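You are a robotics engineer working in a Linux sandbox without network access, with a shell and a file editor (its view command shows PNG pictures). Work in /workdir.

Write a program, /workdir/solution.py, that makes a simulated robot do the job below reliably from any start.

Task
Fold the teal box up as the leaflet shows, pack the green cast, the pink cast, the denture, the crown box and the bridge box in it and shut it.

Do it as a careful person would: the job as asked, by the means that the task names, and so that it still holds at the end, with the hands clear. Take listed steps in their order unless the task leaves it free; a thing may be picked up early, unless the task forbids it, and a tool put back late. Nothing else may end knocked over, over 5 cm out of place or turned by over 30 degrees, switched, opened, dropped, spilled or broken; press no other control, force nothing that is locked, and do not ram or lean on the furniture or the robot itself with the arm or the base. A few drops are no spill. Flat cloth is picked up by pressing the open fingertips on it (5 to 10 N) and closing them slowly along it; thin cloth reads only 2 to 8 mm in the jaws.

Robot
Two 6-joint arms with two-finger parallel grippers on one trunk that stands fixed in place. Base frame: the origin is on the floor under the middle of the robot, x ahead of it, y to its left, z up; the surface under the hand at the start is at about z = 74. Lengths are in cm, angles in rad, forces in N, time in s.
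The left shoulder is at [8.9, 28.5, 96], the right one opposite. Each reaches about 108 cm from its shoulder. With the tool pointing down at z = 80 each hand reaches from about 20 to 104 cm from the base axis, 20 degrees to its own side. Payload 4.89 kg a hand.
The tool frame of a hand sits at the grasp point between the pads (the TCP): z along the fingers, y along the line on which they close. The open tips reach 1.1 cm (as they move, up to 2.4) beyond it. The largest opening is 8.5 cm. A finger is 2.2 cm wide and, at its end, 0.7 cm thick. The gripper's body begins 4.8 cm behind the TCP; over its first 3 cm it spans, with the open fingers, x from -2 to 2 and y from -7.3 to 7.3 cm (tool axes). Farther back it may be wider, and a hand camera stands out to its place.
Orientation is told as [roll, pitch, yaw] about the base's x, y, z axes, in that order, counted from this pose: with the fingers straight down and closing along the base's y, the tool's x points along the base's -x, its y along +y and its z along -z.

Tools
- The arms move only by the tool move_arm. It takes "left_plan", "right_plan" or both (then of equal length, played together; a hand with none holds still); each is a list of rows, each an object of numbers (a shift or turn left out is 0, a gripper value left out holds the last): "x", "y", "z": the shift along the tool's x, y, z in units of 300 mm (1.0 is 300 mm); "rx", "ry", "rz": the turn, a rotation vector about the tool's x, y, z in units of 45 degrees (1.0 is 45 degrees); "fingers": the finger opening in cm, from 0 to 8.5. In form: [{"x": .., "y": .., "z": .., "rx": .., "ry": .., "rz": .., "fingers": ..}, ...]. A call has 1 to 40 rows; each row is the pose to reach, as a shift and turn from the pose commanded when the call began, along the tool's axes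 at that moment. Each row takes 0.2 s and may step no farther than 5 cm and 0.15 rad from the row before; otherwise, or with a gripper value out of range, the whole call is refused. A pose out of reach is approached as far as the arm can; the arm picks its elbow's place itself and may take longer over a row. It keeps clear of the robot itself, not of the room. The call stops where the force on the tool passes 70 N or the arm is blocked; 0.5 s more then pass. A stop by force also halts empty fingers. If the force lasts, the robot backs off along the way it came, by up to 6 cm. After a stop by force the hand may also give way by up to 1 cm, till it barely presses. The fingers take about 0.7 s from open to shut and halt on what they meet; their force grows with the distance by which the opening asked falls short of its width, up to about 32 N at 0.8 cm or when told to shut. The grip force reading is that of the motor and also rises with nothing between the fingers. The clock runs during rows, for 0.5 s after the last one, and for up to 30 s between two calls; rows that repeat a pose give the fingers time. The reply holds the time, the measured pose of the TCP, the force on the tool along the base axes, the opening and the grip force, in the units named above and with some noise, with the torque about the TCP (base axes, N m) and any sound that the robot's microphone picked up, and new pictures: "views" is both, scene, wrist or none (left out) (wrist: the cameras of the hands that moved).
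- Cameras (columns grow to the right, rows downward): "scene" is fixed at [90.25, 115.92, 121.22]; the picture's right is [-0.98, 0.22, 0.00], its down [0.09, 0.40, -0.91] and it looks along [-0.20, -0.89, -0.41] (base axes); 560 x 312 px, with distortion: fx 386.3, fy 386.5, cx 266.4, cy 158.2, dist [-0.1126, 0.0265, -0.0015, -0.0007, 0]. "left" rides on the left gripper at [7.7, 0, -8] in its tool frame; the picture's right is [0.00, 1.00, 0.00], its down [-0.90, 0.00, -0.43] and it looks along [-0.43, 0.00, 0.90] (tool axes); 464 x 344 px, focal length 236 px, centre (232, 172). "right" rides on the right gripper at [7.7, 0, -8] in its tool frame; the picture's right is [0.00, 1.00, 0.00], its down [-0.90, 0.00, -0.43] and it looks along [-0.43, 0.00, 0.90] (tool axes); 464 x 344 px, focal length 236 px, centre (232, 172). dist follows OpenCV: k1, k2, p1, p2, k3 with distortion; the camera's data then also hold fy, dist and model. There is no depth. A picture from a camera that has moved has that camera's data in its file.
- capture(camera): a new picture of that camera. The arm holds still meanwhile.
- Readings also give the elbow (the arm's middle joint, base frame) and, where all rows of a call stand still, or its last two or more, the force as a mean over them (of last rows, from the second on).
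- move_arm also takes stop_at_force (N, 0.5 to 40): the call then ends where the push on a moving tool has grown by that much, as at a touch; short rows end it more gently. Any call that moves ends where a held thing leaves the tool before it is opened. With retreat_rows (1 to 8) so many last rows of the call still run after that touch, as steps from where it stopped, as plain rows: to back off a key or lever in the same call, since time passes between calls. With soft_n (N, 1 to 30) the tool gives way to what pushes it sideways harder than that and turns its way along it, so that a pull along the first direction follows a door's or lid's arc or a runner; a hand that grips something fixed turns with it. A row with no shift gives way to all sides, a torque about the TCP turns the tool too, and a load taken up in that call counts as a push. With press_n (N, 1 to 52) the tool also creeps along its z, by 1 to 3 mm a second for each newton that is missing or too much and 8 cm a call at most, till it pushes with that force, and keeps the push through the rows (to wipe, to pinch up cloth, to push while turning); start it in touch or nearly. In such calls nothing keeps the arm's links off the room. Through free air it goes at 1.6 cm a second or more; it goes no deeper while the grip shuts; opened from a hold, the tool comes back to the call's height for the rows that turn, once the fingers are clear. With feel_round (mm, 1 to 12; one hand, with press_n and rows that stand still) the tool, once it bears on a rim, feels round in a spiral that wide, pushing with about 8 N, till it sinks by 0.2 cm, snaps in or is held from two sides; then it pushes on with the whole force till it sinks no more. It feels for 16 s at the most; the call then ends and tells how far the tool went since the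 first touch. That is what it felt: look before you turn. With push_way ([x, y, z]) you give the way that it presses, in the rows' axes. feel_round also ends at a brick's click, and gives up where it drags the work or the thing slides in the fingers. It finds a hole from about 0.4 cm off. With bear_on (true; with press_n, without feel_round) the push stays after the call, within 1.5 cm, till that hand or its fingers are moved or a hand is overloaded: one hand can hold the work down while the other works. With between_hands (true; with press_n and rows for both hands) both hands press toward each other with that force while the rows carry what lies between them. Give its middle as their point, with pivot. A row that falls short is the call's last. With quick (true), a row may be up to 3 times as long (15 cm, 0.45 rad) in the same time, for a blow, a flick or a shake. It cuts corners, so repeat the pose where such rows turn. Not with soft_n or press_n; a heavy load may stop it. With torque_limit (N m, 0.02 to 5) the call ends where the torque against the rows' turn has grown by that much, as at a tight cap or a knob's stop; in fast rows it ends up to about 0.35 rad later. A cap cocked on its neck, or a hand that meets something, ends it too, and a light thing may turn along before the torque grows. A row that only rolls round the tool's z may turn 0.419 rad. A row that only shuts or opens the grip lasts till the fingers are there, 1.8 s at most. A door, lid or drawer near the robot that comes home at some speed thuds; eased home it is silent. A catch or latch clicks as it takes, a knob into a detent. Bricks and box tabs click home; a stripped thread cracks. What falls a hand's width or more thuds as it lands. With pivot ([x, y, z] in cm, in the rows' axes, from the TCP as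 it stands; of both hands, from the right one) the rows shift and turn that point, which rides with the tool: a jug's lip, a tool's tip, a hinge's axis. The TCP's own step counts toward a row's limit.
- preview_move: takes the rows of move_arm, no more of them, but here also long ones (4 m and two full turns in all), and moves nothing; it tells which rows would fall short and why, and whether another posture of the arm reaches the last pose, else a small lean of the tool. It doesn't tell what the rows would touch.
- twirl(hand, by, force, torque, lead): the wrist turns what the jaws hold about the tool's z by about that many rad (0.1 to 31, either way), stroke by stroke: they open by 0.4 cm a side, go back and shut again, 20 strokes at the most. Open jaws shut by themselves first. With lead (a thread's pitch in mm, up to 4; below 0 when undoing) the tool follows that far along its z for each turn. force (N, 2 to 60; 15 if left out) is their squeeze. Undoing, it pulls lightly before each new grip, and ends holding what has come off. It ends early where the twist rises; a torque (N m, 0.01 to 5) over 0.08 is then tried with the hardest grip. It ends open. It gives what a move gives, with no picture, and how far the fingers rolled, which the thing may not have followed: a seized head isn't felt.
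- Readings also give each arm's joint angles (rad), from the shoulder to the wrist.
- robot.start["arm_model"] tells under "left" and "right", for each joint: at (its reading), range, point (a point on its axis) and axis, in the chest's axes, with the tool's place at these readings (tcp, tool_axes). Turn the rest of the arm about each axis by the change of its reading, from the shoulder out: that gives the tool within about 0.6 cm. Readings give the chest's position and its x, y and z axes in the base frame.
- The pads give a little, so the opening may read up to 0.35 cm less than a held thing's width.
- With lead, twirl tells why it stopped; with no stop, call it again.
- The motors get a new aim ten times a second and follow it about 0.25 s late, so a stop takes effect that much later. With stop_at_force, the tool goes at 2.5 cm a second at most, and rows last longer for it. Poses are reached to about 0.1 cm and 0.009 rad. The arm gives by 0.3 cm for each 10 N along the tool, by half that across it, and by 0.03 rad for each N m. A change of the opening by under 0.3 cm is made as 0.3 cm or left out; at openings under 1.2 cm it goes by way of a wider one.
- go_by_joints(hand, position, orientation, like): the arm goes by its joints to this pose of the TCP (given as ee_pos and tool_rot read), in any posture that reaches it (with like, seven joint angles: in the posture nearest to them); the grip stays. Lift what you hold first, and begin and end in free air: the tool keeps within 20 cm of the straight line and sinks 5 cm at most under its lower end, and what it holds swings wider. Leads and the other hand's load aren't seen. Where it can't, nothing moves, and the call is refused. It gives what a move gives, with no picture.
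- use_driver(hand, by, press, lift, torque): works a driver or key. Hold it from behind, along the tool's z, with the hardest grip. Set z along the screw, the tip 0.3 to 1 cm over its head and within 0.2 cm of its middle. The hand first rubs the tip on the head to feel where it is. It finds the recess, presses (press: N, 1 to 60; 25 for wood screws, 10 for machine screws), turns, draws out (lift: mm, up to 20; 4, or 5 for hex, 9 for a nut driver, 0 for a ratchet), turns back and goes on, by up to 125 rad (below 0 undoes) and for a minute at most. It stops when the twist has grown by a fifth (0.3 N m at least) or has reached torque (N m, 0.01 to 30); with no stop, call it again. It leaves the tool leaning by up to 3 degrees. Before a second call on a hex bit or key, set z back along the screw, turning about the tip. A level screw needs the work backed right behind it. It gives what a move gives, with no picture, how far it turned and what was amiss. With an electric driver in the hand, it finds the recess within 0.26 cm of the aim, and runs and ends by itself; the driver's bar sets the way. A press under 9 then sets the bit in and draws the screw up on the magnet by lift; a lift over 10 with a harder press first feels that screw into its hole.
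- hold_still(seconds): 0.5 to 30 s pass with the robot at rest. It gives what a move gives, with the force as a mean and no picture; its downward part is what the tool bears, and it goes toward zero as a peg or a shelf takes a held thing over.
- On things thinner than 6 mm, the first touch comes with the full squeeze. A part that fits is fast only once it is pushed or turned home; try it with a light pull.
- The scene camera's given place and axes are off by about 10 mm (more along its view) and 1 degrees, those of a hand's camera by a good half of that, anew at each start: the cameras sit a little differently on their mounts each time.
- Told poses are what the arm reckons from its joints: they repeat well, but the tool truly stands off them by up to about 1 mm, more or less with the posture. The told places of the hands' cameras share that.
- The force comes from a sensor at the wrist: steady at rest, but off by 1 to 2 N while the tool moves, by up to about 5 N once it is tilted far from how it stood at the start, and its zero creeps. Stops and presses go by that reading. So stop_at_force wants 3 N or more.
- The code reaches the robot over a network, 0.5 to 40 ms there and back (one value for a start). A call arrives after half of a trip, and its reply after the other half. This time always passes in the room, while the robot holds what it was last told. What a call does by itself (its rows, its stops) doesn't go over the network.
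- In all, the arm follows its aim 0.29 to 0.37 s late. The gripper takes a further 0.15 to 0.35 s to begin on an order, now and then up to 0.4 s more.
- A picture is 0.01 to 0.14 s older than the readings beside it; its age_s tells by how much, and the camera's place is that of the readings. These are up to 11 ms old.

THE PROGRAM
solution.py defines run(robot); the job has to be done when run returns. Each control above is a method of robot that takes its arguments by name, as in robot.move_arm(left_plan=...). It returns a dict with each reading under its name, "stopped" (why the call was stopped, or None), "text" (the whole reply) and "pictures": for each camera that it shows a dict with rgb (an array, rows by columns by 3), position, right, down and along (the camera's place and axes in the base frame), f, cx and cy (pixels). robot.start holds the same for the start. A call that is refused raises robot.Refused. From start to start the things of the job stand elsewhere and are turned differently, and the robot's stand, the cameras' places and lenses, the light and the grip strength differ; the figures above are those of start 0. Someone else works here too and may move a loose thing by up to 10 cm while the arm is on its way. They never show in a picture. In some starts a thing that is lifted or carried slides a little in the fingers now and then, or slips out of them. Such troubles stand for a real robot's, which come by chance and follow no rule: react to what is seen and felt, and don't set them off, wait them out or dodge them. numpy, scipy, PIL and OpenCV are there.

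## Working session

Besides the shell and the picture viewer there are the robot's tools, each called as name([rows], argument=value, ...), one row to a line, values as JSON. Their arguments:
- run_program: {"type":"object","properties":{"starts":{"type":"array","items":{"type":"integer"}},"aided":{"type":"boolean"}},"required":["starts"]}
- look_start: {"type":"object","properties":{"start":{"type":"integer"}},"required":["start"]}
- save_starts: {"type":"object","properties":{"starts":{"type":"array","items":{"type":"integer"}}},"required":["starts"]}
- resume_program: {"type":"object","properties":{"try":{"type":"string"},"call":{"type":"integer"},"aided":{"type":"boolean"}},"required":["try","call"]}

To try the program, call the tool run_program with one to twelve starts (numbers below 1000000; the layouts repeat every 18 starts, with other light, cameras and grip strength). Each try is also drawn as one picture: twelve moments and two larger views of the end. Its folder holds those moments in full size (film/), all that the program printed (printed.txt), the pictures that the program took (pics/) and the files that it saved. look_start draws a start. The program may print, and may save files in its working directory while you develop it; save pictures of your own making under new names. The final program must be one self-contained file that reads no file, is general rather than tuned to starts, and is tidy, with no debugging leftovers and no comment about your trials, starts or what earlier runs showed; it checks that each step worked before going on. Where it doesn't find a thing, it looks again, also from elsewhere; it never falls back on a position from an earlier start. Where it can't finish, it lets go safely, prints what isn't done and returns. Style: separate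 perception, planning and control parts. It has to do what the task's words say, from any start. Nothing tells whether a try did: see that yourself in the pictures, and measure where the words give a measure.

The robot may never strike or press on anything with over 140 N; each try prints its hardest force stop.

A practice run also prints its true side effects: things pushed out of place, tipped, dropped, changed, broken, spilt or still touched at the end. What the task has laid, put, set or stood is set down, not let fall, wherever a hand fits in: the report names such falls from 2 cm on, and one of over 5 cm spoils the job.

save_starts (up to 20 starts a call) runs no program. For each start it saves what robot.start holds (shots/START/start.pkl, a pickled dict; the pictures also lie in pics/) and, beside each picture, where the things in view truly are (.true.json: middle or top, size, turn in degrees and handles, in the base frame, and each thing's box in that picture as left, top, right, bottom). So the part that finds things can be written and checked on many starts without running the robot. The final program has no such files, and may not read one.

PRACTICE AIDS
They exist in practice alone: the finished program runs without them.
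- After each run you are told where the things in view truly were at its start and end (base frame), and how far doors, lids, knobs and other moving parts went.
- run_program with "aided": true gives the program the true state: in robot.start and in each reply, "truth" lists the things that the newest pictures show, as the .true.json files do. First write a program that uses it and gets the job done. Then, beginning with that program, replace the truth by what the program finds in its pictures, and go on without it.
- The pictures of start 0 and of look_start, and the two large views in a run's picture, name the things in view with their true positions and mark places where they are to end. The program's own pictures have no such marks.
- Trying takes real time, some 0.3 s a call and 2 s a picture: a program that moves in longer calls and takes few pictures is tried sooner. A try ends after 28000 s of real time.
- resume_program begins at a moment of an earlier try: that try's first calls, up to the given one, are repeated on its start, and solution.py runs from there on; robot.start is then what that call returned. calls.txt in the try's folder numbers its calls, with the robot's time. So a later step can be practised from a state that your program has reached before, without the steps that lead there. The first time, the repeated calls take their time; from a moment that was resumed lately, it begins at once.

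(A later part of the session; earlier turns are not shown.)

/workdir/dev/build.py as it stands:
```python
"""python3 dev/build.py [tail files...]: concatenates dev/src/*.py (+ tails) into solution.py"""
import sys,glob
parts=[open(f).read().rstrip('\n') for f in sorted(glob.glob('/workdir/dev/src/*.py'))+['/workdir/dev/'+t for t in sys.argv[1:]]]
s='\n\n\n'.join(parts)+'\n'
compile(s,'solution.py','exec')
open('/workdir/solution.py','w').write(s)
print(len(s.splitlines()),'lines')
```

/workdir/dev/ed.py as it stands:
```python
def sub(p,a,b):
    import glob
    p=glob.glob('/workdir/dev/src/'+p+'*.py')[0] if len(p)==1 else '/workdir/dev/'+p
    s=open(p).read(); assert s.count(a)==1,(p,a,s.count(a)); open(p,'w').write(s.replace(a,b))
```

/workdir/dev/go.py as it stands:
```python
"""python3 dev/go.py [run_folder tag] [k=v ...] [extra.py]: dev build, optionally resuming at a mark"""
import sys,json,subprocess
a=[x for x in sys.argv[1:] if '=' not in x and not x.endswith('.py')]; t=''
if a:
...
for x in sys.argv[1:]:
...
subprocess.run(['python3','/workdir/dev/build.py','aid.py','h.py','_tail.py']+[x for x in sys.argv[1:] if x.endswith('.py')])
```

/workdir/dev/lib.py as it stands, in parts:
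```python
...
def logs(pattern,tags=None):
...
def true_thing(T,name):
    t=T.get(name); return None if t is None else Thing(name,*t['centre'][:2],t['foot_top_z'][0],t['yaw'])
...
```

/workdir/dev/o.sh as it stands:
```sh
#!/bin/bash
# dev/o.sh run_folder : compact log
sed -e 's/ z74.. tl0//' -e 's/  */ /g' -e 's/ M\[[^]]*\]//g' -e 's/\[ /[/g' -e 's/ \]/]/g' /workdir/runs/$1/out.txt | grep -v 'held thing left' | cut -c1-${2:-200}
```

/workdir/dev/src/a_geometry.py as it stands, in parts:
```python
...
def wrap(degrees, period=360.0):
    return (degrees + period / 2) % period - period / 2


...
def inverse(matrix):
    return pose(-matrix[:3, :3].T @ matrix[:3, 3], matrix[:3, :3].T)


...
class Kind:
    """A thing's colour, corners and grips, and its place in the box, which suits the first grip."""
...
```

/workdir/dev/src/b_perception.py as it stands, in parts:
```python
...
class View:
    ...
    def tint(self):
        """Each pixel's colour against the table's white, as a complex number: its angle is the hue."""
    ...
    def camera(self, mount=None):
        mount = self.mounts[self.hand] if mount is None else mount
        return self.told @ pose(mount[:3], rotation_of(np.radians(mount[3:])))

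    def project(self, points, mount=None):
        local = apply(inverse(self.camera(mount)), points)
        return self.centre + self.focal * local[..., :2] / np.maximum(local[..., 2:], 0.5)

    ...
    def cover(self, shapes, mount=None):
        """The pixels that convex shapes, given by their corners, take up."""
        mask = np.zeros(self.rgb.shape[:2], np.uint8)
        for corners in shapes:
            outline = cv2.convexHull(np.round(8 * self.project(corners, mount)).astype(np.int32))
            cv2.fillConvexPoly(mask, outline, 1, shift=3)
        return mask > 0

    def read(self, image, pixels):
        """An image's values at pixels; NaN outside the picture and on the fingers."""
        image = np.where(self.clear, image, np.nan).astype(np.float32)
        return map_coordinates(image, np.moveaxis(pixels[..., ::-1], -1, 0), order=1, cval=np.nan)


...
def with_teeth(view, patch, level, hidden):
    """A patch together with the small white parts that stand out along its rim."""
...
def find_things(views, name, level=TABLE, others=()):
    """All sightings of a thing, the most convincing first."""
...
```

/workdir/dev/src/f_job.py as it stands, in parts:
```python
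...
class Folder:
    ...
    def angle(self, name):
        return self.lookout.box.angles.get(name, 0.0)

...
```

View /workdir/v/a.png

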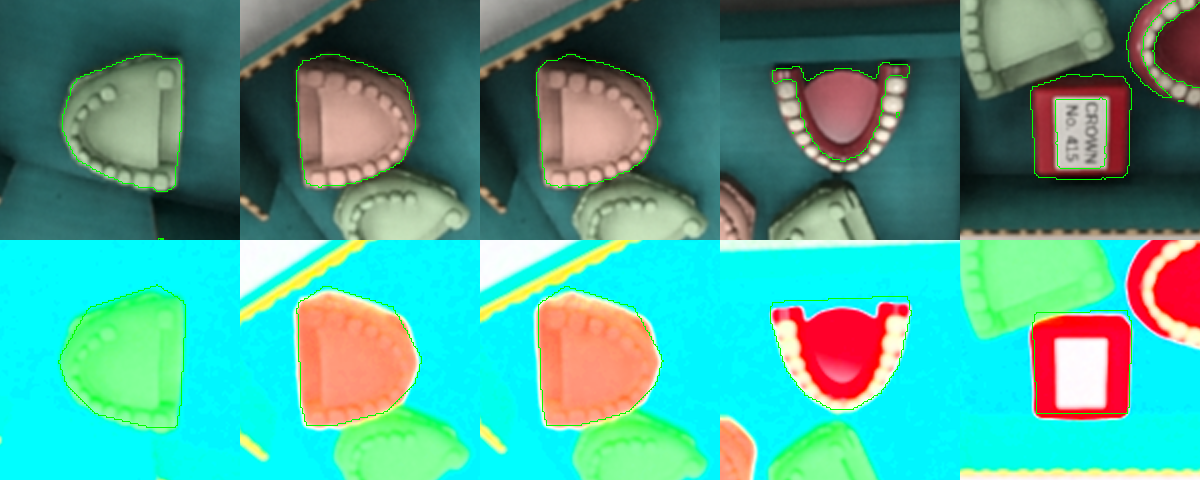

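```bash
cd /workdir; cat > dev/r9.py <<'E'
exec(open('/workdir/dev/lib.py').read())
seen=set()
for d in logs(sys.argv[1],['spot']):
    n=d['name']; v=d['V'][0]; t=true_thing(d['T'],n)
    if t is None or t.z<74.2: continue
    oth=[true_thing(d['T'],m) for m in KINDS if m!=n and m in d['T']]
    F=[f for f in find_things([v],n,t.z,oth) if np.linalg.norm(f.place-t.place)<3]
    e=(inverse(v.camera())[:3,:3]@(F[0].place-t.place))[:2] if F else None
    print(d['run'],n,F and np.round((*e,wrap(F[0].yaw-t.yaw,KINDS[n].symmetry),F[0].misfit),2))
    if n not in seen and 'cast' in n:
        seen.add(n); c=v.project(t.place+Z).round().astype(int)
        r=slice(c[1]-45,c[1]-25); print(np.round(np.angle(v.tint[r,c[0]+10],deg=True)).astype(int), np.round(np.abs(v.tint[r,c[0]+10]),2), np.argmax(v.cover([t.corners])[r,c[0]+10]),sep='\n')
E
cd dev; python3 - <<'E'
from ed import sub
sub('b','''        pixels = np.argwhere(with_teeth(view, patch, level, hidden))[:, ::-1]
''','''        pixels = np.argwhere(with_teeth(view, patch, level, doubtful) if hue == RED else patch)[:, ::-1]
''')
sub('a','''    "denture": Kind(-12,''','''    "denture": Kind(RED,''')
sub('a','''    "crown box": Kind(-12,''','''    "crown box": Kind(RED,''')
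sub('a','''KINDS = {''','''RED = -12
KINDS = {''')
E
python3 r9.py '045*'
```

```text
045_start10 green cast [-0.05  0.11 -1.5   0.1 ]
[-179 -179 -179 -179 -179 -179 -179 -179  180  177  170  158  147  141  138  137  137  137  137  136]
[0.82 0.81 0.8  0.8  0.81 0.8  0.79 0.78 0.75 0.68 0.59 0.49 0.4  0.34 0.32 0.34 0.35 0.34 0.31 0.3 ]
10
045_start10 green cast [-0.07  0.12 -1.5   0.09]
045_start10 green cast [ 0.01  0.11 -1.5   0.1 ]
045_start10 pink cast [-0.06  0.05  2.5   0.11]
[-178 -178 -178 -177 -177 -178 -179 -178 -177 -177 -177 -177 -177 -177 -178 -179 -180  177  163   82]
[0.55 0.56 0.57 0.57 0.57 0.59 0.59 0.59 0.59 0.58 0.58 0.58 0.58 0.59 0.59 0.57 0.47 0.31 0.13 0.07]
16
045_start10 pink cast [-0.01  0.04  2.5   0.12]
045_start10 pink cast [-0.02  0.08  0.5   0.12]
045_start10 pink cast [-0.    0.06  0.5   0.1 ]
045_start10 pink cast [0.01 0.14 0.5  0.11]
045_start10 pink cast [-0.    0.12  0.5   0.09]
045_start10 pink cast [-0.02  0.11  3.5   0.11]
045_start10 denture [0.02 0.18 0.5  0.09]
045_start10 crown box [-0.02  0.22  2.    0.1 ]
```

```bash
cd /workdir; python3 dev/go.py 044_start10 flap verbose=1
```

```text
2194 lines
resume runs/044_start10 call 302
```

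resume_program(try="runs/044_start10", call=302, aided=true)

```text
start 10: the program ran to its end; ended at 847 s after 104 calls; force stops 0; side effects: none; picture: runs/046_start10/film.png
truly, at the start (base frame, cm): teal box middle [76.0, 34.3, 74.1], turned -15.0 degrees; green cast middle [106.1, 68.1, 75.3], turned 134.0 degrees; teal box inside top [76.0, 34.5, 74.3], turned -15.0 degrees; pink cast middle [107.3, 48.9, 75.3], turned -176.0 degrees; denture middle [67.4, -4.4, 75.0], turned -79.0 degrees; crown box middle [46.0, 8.7, 75.1], turned 37.0 degrees; bridge box middle [53.0, 3.4, 75.1], turned 97.0 degrees; teal box inner wall middle [71.6, 17.8, 74.1], turned to -0.0 degrees (shut 90.0, open 0.0); teal box wall top middle [72.4, 20.8, 74.1], turned to -0.0 degrees (shut 90.0, open 0.0); teal box left side middle [64.0, 37.5, 74.1], turned to 0.0 degrees (shut 90.0, open 0.0); teal box left back ear middle [66.7, 47.9, 74.1], turned to 0.0 degrees (shut 90.0, open 0.0); teal box left front ear middle [61.3, 27.1, 74.1], turned to -0.0 degrees (shut 90.0, open 0.0); teal box front wall middle [73.2, 23.7, 74.1], turned to -0.0 degrees (shut 90.0, open 0.0); teal box left lid wing middle [70.6, 58.1, 74.1], turned to 0.0 degrees (shut 90.0, open 0.0); teal box back wall middle [78.8, 44.9, 74.1], turned to -0.0 degrees (shut 90.0, open 0.0); teal box right front ear middle [85.2, 20.7, 74.1], turned to -0.0 degrees (shut 90.0, open 0.0)
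truly, at the end (base frame, cm): teal box left lid wing middle [47.8, 21.7, 77.7], turned to 88.1 degrees (shut 90.0, open 0.0); teal box right lid wing middle [57.4, 5.8, 77.7], turned to 88.1 degrees (shut 90.0, open 0.0); teal box left side middle [47.3, 21.8, 76.9], turned to 90.0 degrees (shut 90.0, open 0.0); teal box right side middle [57.3, 5.3, 76.9], turned to 89.9 degrees (shut 90.0, open 0.0); teal box lid middle [52.9, 13.9, 79.8], turned to 91.0 degrees (shut 90.0, open 0.0); teal box wall top middle [45.6, 9.5, 79.6], turned to 92.7 degrees (shut 90.0, open 0.0); teal box back wall middle [59.4, 17.9, 76.9], turned to 87.6 degrees (shut 90.0, open 0.0); teal box lid flap middle [46.3, 9.9, 77.7], turned to 88.5 degrees (shut 90.0, open 0.0); teal box inner wall middle [45.9, 9.7, 76.9], turned to 86.6 degrees (shut 90.0, open 0.0); teal box front wall middle [45.3, 9.3, 76.9], turned to 89.5 degrees (shut 90.0, open 0.0); leaflet middle [94.5, 12.5, 87.3], turned -135.0 degrees
truly, parts that move: teal box inner wall turns from 90 (shut) to 0 (open) degrees: -0 at the start, -0 to 86.6 on the way, 86.6 at the end; teal box wall top turns from 90 (shut) to 0 (open) degrees: -0 at the start, -0 to 92.7 on the way, 92.7 at the end; teal box left side turns from 90 (shut) to 0 (open) degrees: 0 at the start, 0 to 90 on the way, 90 at the end; teal box left back ear turns from 90 (shut) to 0 (open) degrees: 0 at the start, 0 to 90 on the way, 89.5 at the end; teal box left front ear turns from 90 (shut) to 0 (open) degrees: -0 at the start, -0 to -0 on the way, -0 at the end; teal box front wall turns from 90 (shut) to 0 (open) degrees: -0 at the start, -0 to 90 on the way, 89.5 at the end; teal box left lid wing turns from 90 (shut) to 0 (open) degrees: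 0 at the start, 0 to 106.2 on the way, 88.1 at the end; teal box back wall turns from 90 (shut) to 0 (open) degrees: -0 at the start, -0 to 90.4 on the way, 87.6 at the end
```

```bash
cd /workdir; dev/o.sh 046_start10 | grep -v -e taken -e carried
```

```text
[305 t=621] spot green cast 1v true 66.1,-9.3,74.0,79 tilt 0 err 0.12,0.04,-1 m0.08
[312 t=639] down 0.36
[315 t=642] spot green cast 1v true 56.0,15.5,74.3,48 tilt 0 err 0.15,0.04,0 m0.09 inbox -0.04,-0.08,0 mis 0.19
[317 t=647] spot pink cast 1v true 52.8,-13.6,74.0,130 tilt 0 err -0.07,-0.05,0 m0.10
[324 t=666] down -0.02
[327 t=670] spot pink cast 1v true 57.4,10.1,74.3,-90 tilt 0 err 0.01,0.09,2 m0.12 inbox 0.08,-0.03,0 mis 0.10
[329 t=673] spot denture 1v true 73.1,-21.0,74.0,118 tilt 0 err 0.10,-0.05,-1 m0.07
[336 t=691] down 0.07
[339 t=695] spot denture 1v true 48.6,13.2,74.3,119 tilt 0 err 0.26,0.09,1 m0.08 inbox -0.09,0.05,0 mis 0.27
[341 t=699] spot crown box 1v true 84.1,-20.0,74.0,-60 tilt 0 err -0.15,-0.05,2 m0.09
[348 t=717] down 0.38
[351 t=720] spot crown box 1v true 51.0,19.1,74.3,121 tilt 0 err -0.03,0.24,0 m0.08 inbox 0.02,-0.04,0 mis 0.22
[353 t=725] spot bridge box 1v true 72.1,-32.0,74.0,31 tilt 0 err 0.04,-0.05,0 m0.10
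[360 t=742] down -0.07
[363 t=746] spot bridge box 1v true 52.3,7.4,74.3,32 tilt 0 err 0.54,0.11,-4 m0.11 inbox -0.07,0.07,0 mis 0.69
[365 t=747] spot bridge box 1v true 52.3,7.4,74.3,32 tilt 0 err 0.36,0.09,-4 m0.12 inbox -0.07,0.07,0 mis 0.53
[372 t=765] down 0.01
[375 t=769] spot bridge box 1v true 52.0,7.3,74.3,32 tilt 0 err 0.39,0.08,-4 m0.13 inbox 0.24,-0.00,0 mis 0.30
[375 t=769] ==== MARK packed 04:47:55
[379 t=776] look box 52.6,12.7,-59.6 err -0.07,0.24,0.3 | true LS=90 RS=90 LFE=90 RFE=90 LBE=86 RBE=86 FW=90 WT=93 IW=86 BW=36 FLAP=53 LW=52 RW=48 | seen BW=37
[381] w t=782 box 0.07,-0.23,-0.3 |r [2. -7.79 6.44] F[-0.7 -0.3 0.9] g0.00 | LS=90 RS=90 RBE=86 FW=90 WT=93 IW=86 FLAP=53 LW=52
[383] w t=789 box 0.05,-0.22,-0.2 |l [-3.64 0.7 17.17] F[1.1 1.6 1.7] g4.00 | LS=90 RS=90 FW=90 WT=93 IW=86 LID=36 FLAP=53 LW=52 RW=48
[385] w t=794 box 0.05,-0.22,-0.2 |l [-3.63 3.99 18.75] F[0.6 0.6 0.7] g4.03 | LS=90 RS=90 FW=90 WT=93 IW=86 LID=27 FLAP=53 LW=52 RW=48
[389] w t=806 box -0.08,-0.39,0.2 |l [-7.45 3.51 14.8] F[-4.4 1.2 1.] g4.12 |r [7.41 3.51 14.88] F[5. 0.4 -2.9] g4.16 | LS=90 RS=90 LBE=89 RBE=89 BW=86 LID=28 FLAP=53 LW=106 RW=102
[390] w t=810 box -0.16,-0.12,0.5 |l [-7.49 -1.51 9.19] F[-2.6 -0.5 4.2] g4.19 |r [7.41 -1.45 9.22] F[4.3 -0.2 -1.2] g4.16 | LS=90 RS=90 LBE=90 WT=93 IW=86 LID=66 FLAP=53 LW=106 RW=101
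[391] w t=813 box -0.90,-0.11,0.2 |l [-10.04 -3.53 14.45] F[0.6 -0.1 2.2] g5.63 | RS=90 RBE=90 FW=90 WT=93 IW=87 LID=66 FLAP=53 LW=88 RW=88
[393] w t=820 box -0.90,-0.13,0.1 |l [-2.97 6.93 5.1] F[0.2 2.8 -0.3] g4.84 | LS=90 RS=90 LBE=90 RBE=90 BW=90 LID=66 FLAP=53 LW=88 RW=88
[394] w t=822 box -0.89,-0.13,0.2 |r [10.12 -3.6 14.56] F[0.7 0.3 -0.9] g5.69 | LS=90 RS=90 LBE=90 RBE=90 BW=90 LID=66 FLAP=53 LW=88 RW=88
[396] w t=830 box -0.88,0.11,0.4 |r [1.05 -3.81 10.43] F[1.5 -6.3 2.9] g3.96 | LBE=89 RBE=89 FW=90 WT=93 IW=87 BW=85 LID=72 FLAP=100 RW=88
[397] w t=832 box -0.86,0.18,0.5 |r [1.05 -4.55 7.72] F[0.9 -5.7 3.3] g3.92 | LBE=89 RBE=89 FW=90 WT=93 IW=87 BW=87 LID=82 FLAP=103 RW=88
[398] w t=835 box -0.85,-0.06,0.7 |r [1.02 -5.66 9.05] F[-0.2 -0.3 -1.1] g6.35 | LBE=89 RBE=89 FW=90 WT=93 IW=87 BW=87 LID=83 FLAP=93 RW=88
[399] w t=837 box -0.84,-0.06,0.5 |r [1.03 -6.1 6.16] F[-0.2 -1.1 2.8] g6.41 | LBE=90 RBE=90 FW=90 WT=93 IW=87 BW=88 LID=91 FLAP=89 RW=88
[406 t=847] look box 52.3,13.6,-58.8 err -0.02,0.17,0.2 | true LS=90 RS=90 LFE=90 RFE=90 LBE=90 RBE=90 FW=90 WT=93 IW=87 BW=88 LID=91 FLAP=88 LW=88 RW=88 | seen LID=90
[406 t=847] ==== MARK shut 04:49:54
```

```bash
cd /workdir; ls; ls dev src; wc -l src/*.py
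```

```text
dev
leaf.py
mont.py
pics
runs
shots
solution.py
start0
tr.py
v
dev:
_tail.py
aid.py
blobs.pkl
build.py
chk1.py
chk2.py
chk3.py
chk4.py
chk5.py
chk6.py
chk7.py
e1.py
e2.py
e3.py
e4.py
e5.py
e6.py
e7.py
ed.py
fold.py
fold2.py
go.py
h.py
kin.py
layout.py
lib.py
lib0.py
map.npy
mg.py
mosaic.py
mounts.pkl
o.sh
p2.py
p3.py
pack.py
q1.py
q2.py
q3.py
q4.py
q5.py
q6.py
q7.py
q8.py
q9.py
r1.py
r2.py
r3.py
r4.py
r5.py
r6.py
r7.py
r8.py
r9.py
rect.py
src
src_old1
t1.py
t10.py
t11.py
t12.py
t13.py
t2.py
t3.py
t4.py
t5.py
t6.py
t7.py
t8.py
t9.py
tabs.py
u1.py
u2.py
u3.py
zoom.py
wc: 'src/*.py': No such file or directory
```

```bash
cd /workdir; cat src/a_geometry.py src/b_perception.py
```

```text
cat: src/a_geometry.py: No such file or directory
cat: src/b_perception.py: No such file or directory
```

```bash
cd /workdir/dev; wc -l src/*.py; cat src/a_geometry.py; cat build.py go.py h.py aid.py o.sh ed.py
```

```text
  329 src/a_geometry.py
  389 src/b_perception.py
  628 src/c_planning.py
  148 src/d_control.py
  101 src/e_lookout.py
  451 src/f_job.py
 2046 total
"""Fold a mailer box from its flat blank, pack five dental things in it and shut it.

Lengths are in cm, forces in N and angles in degrees unless a name says otherwise.
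Poses are 4 x 4 matrices.  The box frame lies on the table under the middle of the box's floor,
with x toward its right side, y toward its lid and z up.
"""
import re
from dataclasses import dataclass, field, replace
from functools import cached_property

import cv2
import numpy as np
from scipy.ndimage import binary_dilation, distance_transform_edt, label, map_coordinates, maximum_filter1d
from scipy.optimize import least_squares
from scipy.spatial.transform import Rotation

# ======================================================================================
# Geometry
# ======================================================================================

X, Y, Z = np.eye(3)
SIDE = {"left": -1, "right": 1}
OTHER = {"left": "right", "right": "left"}
ARM_BASE = {"left": np.array([6.0, 42.0, 0.0]), "right": np.array([6.0, -42.0, 0.0])}
TABLE = 74.0


class Failure(Exception):
    """A step did not work and could not be put right."""


def vec(*values):
    return np.array(values, float)


def unit(v):
    return np.asarray(v, float) / np.linalg.norm(v)


def sin(degrees):
    return np.sin(np.radians(degrees))


def cos(degrees):
    return np.cos(np.radians(degrees))


def wrap(degrees, period=360.0):
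    return (degrees + period / 2) % period - period / 2


def heading(degrees):
    return vec(cos(degrees), sin(degrees), 0)


def bearing(v):
    return np.degrees(np.arctan2(v[1], v[0]))


def rotation_of(vector):
    return cv2.Rodrigues(np.asarray(vector, float))[0]


def turn(axis, degrees):
    return rotation_of(unit(axis) * np.radians(degrees))


def pose(position=(0, 0, 0), rotation=None):
    matrix = np.eye(4)
    matrix[:3, 3] = position
    if rotation is not None:
        matrix[:3, :3] = rotation
    return matrix


def flat_pose(x, y, z, yaw):
    return pose((x, y, z), turn(Z, yaw))


def yaw_of(matrix):
    return bearing(matrix[:3, 0])


def inverse(matrix):
    return pose(-matrix[:3, :3].T @ matrix[:3, 3], matrix[:3, :3].T)


def apply(matrix, points):
    return np.asarray(points, float) @ matrix[:3, :3].T + matrix[:3, 3]


def shifted(matrix, shift):
    return pose(matrix[:3, 3] + shift, matrix[:3, :3])


def turn_about(point, axis, degrees):
    rotation = turn(axis, degrees)
    return pose(np.asarray(point, float) - rotation @ point, rotation)


def turn_between(a, b):
    """The rotation vector (rad, outer axes) that takes pose a's axes to pose b's."""
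    return Rotation.from_matrix(b[:3, :3] @ a[:3, :3].T).as_rotvec()


def is_near(a, b):
    return np.linalg.norm((a - b)[:3, 3]) < 2.5 and np.linalg.norm(turn_between(a, b)) < 0.2


def blend(a, b, share):
    rotation = rotation_of(turn_between(a, b) * share) @ a[:3, :3]
    return pose(a[:3, 3] + (b[:3, 3] - a[:3, 3]) * share, rotation)


def steps(first, last, size):
    """Values from first to last, both included, at most size apart."""
    return np.linspace(first, last, int(np.ceil(abs(last - first) / size - 1e-9)) + 1)


def both_halves(half):
    """An outline that is symmetric about the y axis, from its right half."""
    return tuple(half) + tuple((-x, y) for x, y in reversed(half))


def at_height(points, height):
    return np.column_stack([points, np.full(len(points), height)])


def hull(points):
    """The convex outline round points, seen from above; it runs anticlockwise."""
    return cv2.convexHull(np.asarray(points, np.float32)[:, :2].copy())[:, 0].astype(float)


def clearance(outline, points):
    """How far points lie outside a convex outline, seen from above; negative inside."""
    sides = np.roll(outline, -1, axis=0) - outline
    offsets = np.asarray(points, float)[..., None, :2] - outline
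    depth = ((offsets[..., 0] * sides[:, 1] - offsets[..., 1] * sides[:, 0]) / np.hypot(*sides.T)).max(axis=-1)
    shares = np.clip((offsets * sides).sum(axis=-1) / (sides ** 2).sum(axis=1), 0, 1)
    return np.where(depth > 0, np.linalg.norm(offsets - shares[..., None] * sides, axis=-1).min(axis=-1), depth)


def excess(values, limit):
    return np.maximum(np.asarray(values) - limit, 0)


# ---- The gripper ----

WIDE_OPEN = 8.5
FINGER_HALF_WIDTH = 1.1
PAD_THICKNESS = 0.7
CAMERA_PLACE = vec(7.7, 0, -8)


def tip_reach(gap):
    """How far the fingertips reach beyond the TCP; they swing forward as they close."""
    return np.sqrt(5.75 ** 2 - (gap / 2 - 0.55) ** 2) - 3.3


def tool_axes(camera, lean=0.0, toward=None):
    """Fingers down, the camera on the given side, the wrist leaning toward a level direction."""
    x = unit(camera)
    upright = np.column_stack([x, np.cross(-Z, x), -Z])
    return turn(np.cross(Z, x if toward is None else toward), lean) @ upright


def tool_at(point, axes, local):
    """The tool pose that puts a point given in the tool frame at a place."""
    return pose(np.asarray(point, float) - axes @ np.asarray(local, float), axes)


def tips_at(point, axes, gap):
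    return tool_at(point, axes, (0, 0, tip_reach(gap)))


def tips_against(point, normal, axes, gap):
    """The tool pose in which the fingertips just touch a plane, their middle facing the point."""
    corners = np.array([(x * FINGER_HALF_WIDTH, y * (gap / 2 + back), -rise)
                        for x in (-1, 1) for y in (-1, 1)
                        for back, rise in ((PAD_THICKNESS, 0.0), (1.2, 0.7))])
    stand_off = np.max(-(corners @ axes.T) @ normal)
    return tips_at(np.asarray(point, float) + stand_off * normal, axes, gap)


# ---- The box ----

CARD = 0.3


@dataclass(frozen=True)
class Panel:
    """A piece of the blank: its outline and its crease, as they lie in the flat blank."""
    parent: str
    crease: tuple
    outward: tuple
    outline: tuple


def make_panels():
    panels = {
        "floor": Panel("", (0, 0), (0, 0), both_halves([(9.65, -8.15), (9.65, 8.15)])),
        "front wall": Panel("floor", (0, -8.15), (0, -1),
                            both_halves([(9.75, -13.7), (9.75, -8.15)])),
        "wall top": Panel("front wall", (0, -13.7), (0, -1),
                          both_halves([(9.3, -14.35), (9.3, -13.7)])),
        "inner wall": Panel("wall top", (0, -14.35), (0, -1), both_halves(
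            [(3.6, -19.5), (3.9, -19.8), (6.8, -19.8), (7.1, -19.5), (9.0, -19.5), (9.3, -14.35)])),
        "back wall": Panel("floor", (0, 8.15), (0, 1), both_halves([(9.55, 8.15), (9.55, 13.65)])),
        "lid": Panel("back wall", (0, 13.65), (0, 1), both_halves([(9.2, 13.65), (9.2, 28.85)])),
        "flap": Panel("lid", (0, 28.85), (0, 1), both_halves([(8.65, 28.85), (7.45, 33.4)])),
    }
    for name, s in SIDE.items():
        def mirrored(points):
            return tuple((s * x, y) for x, y in points)

        panels[f"{name} side"] = Panel("floor", (s * 9.65, 0), (s, 0), mirrored(
            [(9.65, -8.0), (15.05, -8.0), (15.05, 8.0), (9.65, 8.0)]))
        for end, e in (("front", -1), ("back", 1)):
            panels[f"{name} {end} ear"] = Panel(f"{name} side", (s * 12.4, e * 7.85), (0, e), mirrored(
                [(9.95, e * 7.85), (14.85, e * 7.85), (14.85, e * 11.8), (13.85, e * 13.75),
                 (9.95, e * 13.75)]))
        panels[f"{name} wing"] = Panel("lid", (s * 9.2, 21.3), (s, 0), mirrored(
            [(9.2, 14.25), (9.9, 14.4), (10.9, 15.05), (11.9, 16.15), (12.8, 17.7), (13.65, 19.5),
             (13.65, 26.5), (9.2, 28.25)]))
    return panels


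PANELS = make_panels()


def panel_pose(name, angles):
    """Where a panel's points of the flat blank go when the creases stand at these angles."""
    panel = PANELS[name]
    if not panel.parent:
        return np.eye(4)
    fold = turn_about(vec(*panel.crease, CARD / 2), np.cross(vec(*panel.outward, 0), Z),
                      angles.get(name, 0.0))
    return panel_pose(panel.parent, angles) @ fold


def panel_poses(angles):
    """As panel_pose, for all panels."""
    poses = {"floor": np.eye(4)}
    for name, panel in list(PANELS.items())[1:]:
        axis = (panel.outward[1], -panel.outward[0], 0)
        poses[name] = poses[panel.parent] @ turn_about(vec(*panel.crease, CARD / 2), axis, angles.get(name, 0.0))
    return poses


@dataclass(frozen=True)
class Box:
    """Where the box is and how far its creases are folded."""
    x: float
    y: float
    yaw: float
    angles: dict = field(default_factory=dict)

    @property
    def frame(self):
        return flat_pose(self.x, self.y, TABLE, self.yaw)

    def folded(self, angles):
        return replace(self, angles={**self.angles, **angles})


# ---- The things to pack ----

@dataclass(frozen=True)
class Grip:
    """How a thing is held: the direction of closing and the fingertips' place, in its own frame."""
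    across: float
    offset: float
    width: float
    height: float


@dataclass(frozen=True)
class Kind:
    """A thing's colour, corners and grips, and its place in the box, which suits the first grip."""
    hue: float
    corners: np.ndarray
    symmetry: int
    grips: tuple
    place: tuple


def solid(*layers):
    return np.vstack([at_height(both_halves(half), z) for heights, half in layers for z in heights])


CAST = solid(((0.0, 1.0), [(2.5, 2.9), (3.3, 1.7), (2.3, -1.5), (0.0, -2.9)]),
             ((1.9,), [(3.05, 2.6), (3.05, 1.5), (2.2, -1.3), (0.8, -2.5)]),
             ((2.5,), [(2.7, 2.3), (2.7, 1.2), (2.0, -1.1), (0.7, -2.2)]))
DENTURE = solid(((0.3, 0.8), [(3.1, 2.8), (3.25, 2.15), (2.7, -0.5), (1.85, -1.9), (0.65, -2.7)]),
                ((1.8,), [(2.7, 2.1), (2.65, 0.9), (2.2, -0.5), (1.6, -1.45), (0.45, -2.25)]))
CAST_GRIPS = (Grip(90, 0.0, 5.0, 1.35), Grip(0, 1.2, 6.6, 0.6))
RED = -12
KINDS = {
    "green cast": Kind(125, CAST, 360, CAST_GRIPS, (-0.7, 4.1, 107)),
    "pink cast": Kind(27, CAST, 360, CAST_GRIPS, (4.7, 2.6, -31)),
    "denture": Kind(RED, DENTURE, 360, (Grip(0, 1.2, 6.25, 0.9), Grip(90, 0.0, 5.5, 0.5)), (-2.5, -3.4, 178)),
    "crown box": Kind(RED, solid(((0.0, 2.2), [(2.1, 2.1), (2.1, -2.1)])), 90,
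                      (Grip(0, 0.0, 4.2, 1.1),), (-6.3, 1.6, 90)),
    "bridge box": Kind(238, solid(((0.0, 2.2), [(2.9, 1.9), (2.9, -1.9)])), 180,
                       (Grip(90, 0.0, 3.8, 1.1), Grip(0, 0.0, 5.8, 0.6)), (4.4, -3.3, -89)),
}


@dataclass(frozen=True)
class Thing:
    """Where a thing stands, and by how much its outline differed from the pictures."""
    name: str
    x: float
    y: float
    z: float
    yaw: float
    misfit: float = 0.0

    @property
    def frame(self):
        return flat_pose(self.x, self.y, self.z, self.yaw)

    @property
    def place(self):
        return vec(self.x, self.y, self.z)

    @property
    def corners(self):
        return apply(self.frame, KINDS[self.name].corners)
"""python3 dev/build.py [tail files...]: concatenates dev/src/*.py (+ tails) into solution.py"""
import sys,glob
parts=[open(f).read().rstrip('\n') for f in sorted(glob.glob('/workdir/dev/src/*.py'))+['/workdir/dev/'+t for t in sys.argv[1:]]]
s='\n\n\n'.join(parts)+'\n'
compile(s,'solution.py','exec')
open('/workdir/solution.py','w').write(s)
print(len(s.splitlines()),'lines')
"""python3 dev/go.py [run_folder tag] [k=v ...] [extra.py]: dev build, optionally resuming at a mark"""
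import sys,json,subprocess
a=[x for x in sys.argv[1:] if '=' not in x and not x.endswith('.py')]; t=''
if a:
    st=[m for m in map(json.loads,open(f'/workdir/runs/{a[0]}/marks.jsonl')) if m['tag']==a[1]][-1]; t+=f'STATE={st!r}\n'; print('resume runs/'+a[0],'call',st['n'])
for x in sys.argv[1:]:
    if '=' in x: k,v=x.split('='); t+=f'CFG[{k!r}]={v!r}\n'
open('/workdir/dev/_tail.py','w').write(t+'\n')
subprocess.run(['python3','/workdir/dev/build.py','aid.py','h.py','_tail.py']+[x for x in sys.argv[1:] if x.endswith('.py')])
# ---- dev harness: logs perception against the truth, saves views ----
import os,time,traceback
LOG=[]; CFG=dict(box_truth=False,verbose=False)
def truth_thing(T,name):
    t=T.get(name); return None if t is None else Thing(name,*t['centre'][:2],t['foot_top_z'][0],t['yaw'])
def save(tag,views,**k):
    with open('log.pkl','ab') as f: pickle.dump(dict(tag=tag,views=[v.raw for v in views],mounts={h:m.copy() for h,m in views[0].mounts.items()} if views else None,**k),f)
def stamp(s): return f"[{s.hands.robot.n} t={s.hands.reply.get('time_s',0):.0f}]"
def angs(a): return ' '.join(f'{SH[n]}={a[n]:.0f}' for n in SH if abs(a.get(n,0))>.6)
class DevLookout(Lookout):
    def view(s,hand):
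        p=s.hands.picture(hand); T=things(s.hands.robot.last); s.hands.robot.T.update(T)
        v=View(hand,p,s.hands.where(hand),s.hands.opening(hand),s.mounts)
        v.raw=(hand,{k:p[k] for k in('rgb','position','right','down','along','f','cx','cy')},s.hands.where(hand),s.hands.opening(hand),T); return v
    def boxerr(s,tag,views,**k):
        T={}
        for v in views: T.update(v.raw[4])
        if 'teal box' not in T: print(stamp(s),tag,'box',np.round([s.box.x,s.box.y,s.box.yaw],1),angs(s.box.angles)); save(tag,views,box=vars(s.box),**k); return
        F=true_box({'truth':list(T.values())}); d=inverse(F)@s.box.frame; A=dict(s.hands.robot.ang)
        print(stamp(s),tag,f'box {F[0,3]:.1f},{F[1,3]:.1f},{yaw_of(F):.1f} err {d[0,3]:.2f},{d[1,3]:.2f},{yaw_of(d):.1f}','| true',angs(A),'| seen',angs({n:s.box.angles[n] for n in k.get('ranges') or ()}))
        save(tag,views,box=vars(s.box),true=(F[0,3],F[1,3],yaw_of(F),A),**k)
        if CFG['box_truth'] and tag=='look': s.box=Box(F[0,3],F[1,3],yaw_of(F),{n:a for n,a in A.items() if abs(a)>1.5 or n in s.box.angles})
    def calibrate(s,views):
        super().calibrate(views); s.boxerr('calib',views); print('   mounts',*s.mounts.values())
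    def follow_blank(s,hands,expected):
        s.kept=[]; old=s.view; s.view=lambda h:(s.kept.append(old(h)),s.kept[-1])[1]
        super().follow_blank(hands,expected); del s.view; print('   expected',np.round([expected.x,expected.y,expected.yaw],1),list(hands),end=' '); s.boxerr('blank',s.kept)
    def look_at_box(s,ranges=None):
        before=vars(s.box); views=super().look_at_box(ranges); s.boxerr('look',views,ranges=ranges,before=before); return views
    def spot(s,name,views,afresh=False):
        ok=super().spot(name,views,afresh); T={}
        for v in views: T.update(v.raw[4])
        t=truth_thing(T,name); o=f'{stamp(s)} spot {name} {len(views)}v'
        if t: o+=f" true {t.x:.1f},{t.y:.1f},{t.z:.1f},{t.yaw:.0f} tilt {T[name]['tilt']}"
        if ok:
            f=s.things[name]; o+=(f' err {f.x-t.x:.2f},{f.y-t.y:.2f},{wrap(f.yaw-t.yaw,KINDS[name].symmetry):.0f}' if t else f' at {f.x:.1f},{f.y:.1f},{f.yaw:.0f}')+f' m{f.misfit:.2f}'
            if is_inside(f,s.box): d=inverse(packed_frame(name,s.box))@(t or f).frame; o+=f' inbox {d[0,3]:.2f},{d[1,3]:.2f},{wrap(yaw_of(d),KINDS[name].symmetry):.0f} mis {misplacement(f,s.box):.2f}'
        else: o+=' NOT FOUND'
        print(o)
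        if len(views)==1: save('spot',views,name=name,box=vars(s.box))
        return ok
class DevCarrier(Carrier):
    def inhand(s,tag,name,tr):
        v=s.lookout.view(tr.hand); T=v.raw[4]; o=f'{stamp(s)}   {tag} {tr.hand[0]} gap {s.hands.opening(tr.hand):.2f}'
        if name in T: o+=f" intool {np.round(apply(inverse(s.hands.where(tr.hand)),T[name]['centre']),2)} yaw {wrap(T[name]['yaw']-yaw_of(s.hands.where(tr.hand))):.0f} tilt {T[name]['tilt']}"
        print(o); save(tag,[v],name=name)
    def carry(s,name,tr):
        s.inhand('taken',name,tr); ok=super().carry(name,tr); s.inhand('carried' if ok else 'LOST',name,tr); return ok
    def take(s,tr):
        ok=super().take(tr)
        if not ok: print(stamp(s),'TAKE FAILED',s.hands.opening(tr.hand),np.round((s.hands.where(tr.hand)-tr.take)[:3,3],2))
        return ok
    def set_down(s,tr):
        ok=super().set_down(tr); print(stamp(s),f'  down {(s.hands.where(tr.hand)-tr.leave)[2,3]:.2f}'); return ok
class DevFolder(Folder):
    def work(s,step=SLOW,**ways):
        super().work(step,**ways)
        if CFG['verbose']: rep(s.hands,s.lookout.box.frame,'     w',list(ways))
def dev_job(robot,n=0,state=None):
    robot=Counted(robot,n); robot.T={}
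    job=Job(robot); job.lookout=DevLookout(job.hands); job.carrier=DevCarrier(job.hands,job.lookout); job.folder=DevFolder(job.hands,job.lookout)
    if state:
        L=job.lookout; L.mounts.update({h:np.array(m) for h,m in state['mounts'].items()}); L.box=Box(**state['box']); L.bench=Bench(*map(np.array,state['bench'])); L.things={t['name']:Thing(**t) for t in state['things']}
        job.hands.aim={h:np.array(a) for h,a in state['aim'].items()}; job.hands.gap=dict(state['gap']); job.hands.clicks=state['clicks']; robot.ang=dict(state['ang'])
    return job
def mark(job,tag):
    import json
    L=job.lookout; H=job.hands
    st=dict(n=H.robot.n,tag=tag,mounts={h:m.tolist() for h,m in L.mounts.items()},box=vars(L.box),bench=[L.bench.top.tolist(),L.bench.leaflet.tolist()],things=[vars(t) for t in L.things.values()],aim={h:a.tolist() for h,a in H.aim.items()},gap=H.gap,clicks=H.clicks,ang=H.robot.ang)
    with open('marks.jsonl','a') as f: f.write(json.dumps(st,default=float)+'\n')
    print(stamp(job),'==== MARK',tag,time.strftime('%H:%M:%S'))

import contextlib,sys
def run(robot):
    with open('out.txt','w',buffering=1) as f, contextlib.redirect_stdout(f):
        st=globals().get('STATE'); job=dev_job(robot,st['n'] if st else 0,st)
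        try: main(job,st['tag'] if st else None)
        except Exception: traceback.print_exc(file=f)
def stages(job):
    F=job.folder
    def ready(): F.go_to_standby(); job.lookout.calibrate([job.lookout.view(h) for h in SIDE])
    return [('room',job.make_room),('ready',ready),('sides',lambda:[F.fold_side(h) for h in('right','left')]),('ears',lambda:[F.fold_ear(h,'front') for h in('right','left')]),
      ('raised',F.raise_front),('front',F.roll_front),('backears',lambda:[F.fold_ear(h,'back') for h in('right','left')]),('wings',F.fold_wings),('flap',F.fold_flap),
      ('packed',lambda:job.pack()),('shut',F.shut)]
def main(job,tag):
    S=stages(job); names=[n for n,_ in S]
    for n,f in S[names.index(tag)+1 if tag else 0:names.index(CFG.get('last','shut'))+1]: f(); mark(job,n)
# ---- dev aids ----
import pickle
np.set_printoptions(suppress=True,linewidth=220,precision=2)
SH={'left side':'LS','right side':'RS','left front ear':'LFE','right front ear':'RFE','left back ear':'LBE','right back ear':'RBE','front wall':'FW','wall top':'WT','inner wall':'IW','back wall':'BW','lid':'LID','flap':'FLAP','left wing':'LW','right wing':'RW'}
def tname(n): return 'teal box '+{'flap':'lid flap','left wing':'left lid wing','right wing':'right lid wing'}.get(n,n)
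def things(r):
    t=r.get('truth') or []
    if isinstance(t,dict): t=t.get('things',t)
    return {x['name']:x for x in t}
class Counted:
    def __init__(s,robot,n=0): s.r=robot; s.n=n; s.start=robot.start; s.Refused=robot.Refused; s.last=robot.start; s.ang={}
    def __getattr__(s,k):
        f=getattr(s.r,k)
        def g(**a):
            r=f(**a); s.n+=1
            if k!='preview_move':
                s.last=r; T=things(r)
                s.ang.update({n:T[tname(n)]['now'] for n in SH if tname(n) in T})
                if r.get('heard'): print('   HEARD',s.n,r['heard'])
                if r.get('stopped') and 'as much as was asked' not in r['stopped']: print('   STOPPED',s.n,r['stopped'][:110])
            return r
        return g
def true_box(r):
    T=things(r); b=T['teal box']; ang={n:T[tname(n)]['now'] for n in SH if tname(n) in T}
    P=[((0,0,.15),b['centre'])]
    for n in ang:
        p=PANELS[n]; q=p.parent; ok=True
        while q!='floor':
            ok&=q in ang; q=PANELS[q].parent
        if ok and 'wing' not in n: P.append((apply(panel_pose(p.parent,ang),vec(*p.crease,.15)),T[tname(n)]['pivot']))
    A=np.array([a for a,_ in P],float); B=np.array([a for _,a in P],float)
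    s=least_squares(lambda v:np.r_[(apply(flat_pose(v[0],v[1],74,v[2]),A)-B)[:,:2].ravel(),.1*wrap(v[2]-b['yaw'])],[*b['centre'][:2],b['yaw']])
    return flat_pose(s.x[0],s.x[1],74,s.x[2])
def rep(H,box,tag,hands=('left','right'),names=None):
    r=H.robot.last; T=things(r); o=f"[{H.robot.n}] {tag} t={H.reply.get('time_s',0):.0f}"
    if 'teal box' in T:
        d=inverse(box)@true_box(r); o+=f" box {d[0,3]:.2f},{d[1,3]:.2f},{yaw_of(d):.1f} z{T['teal box']['centre'][2]} tl{T['teal box']['tilt']}"
    for h in hands:
        t=apply(inverse(box)@H.where(h),(0,0,tip_reach(min(8.5,H.opening(h)))))
        o+=f" |{h[0]} {np.round(t,2)} F{np.round(box[:3,:3].T@H.force(h),1)} M{np.round(box[:3,:3].T@np.array(H.reply[h+'_moment'])*100)} g{H.opening(h):.2f}"
    o+=' | '+' '.join(f"{SH[n]}={T[tname(n)]['now']:.0f}" for n in (names or SH) if tname(n) in T and (names or abs(T[tname(n)]['now'])>.6))
    print(o)
def raised(w,dz): return (shifted(w[0],dz*Z),w[1])
#!/bin/bash
# dev/o.sh run_folder : compact log
sed -e 's/ z74.. tl0//' -e 's/  */ /g' -e 's/ M\[[^]]*\]//g' -e 's/\[ /[/g' -e 's/ \]/]/g' /workdir/runs/$1/out.txt | grep -v 'held thing left' | cut -c1-${2:-200}
def sub(p,a,b):
    import glob
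    p=glob.glob('/workdir/dev/src/'+p+'*.py')[0] if len(p)==1 else '/workdir/dev/'+p
    s=open(p).read(); assert s.count(a)==1,(p,a,s.count(a)); open(p,'w').write(s.replace(a,b))
```

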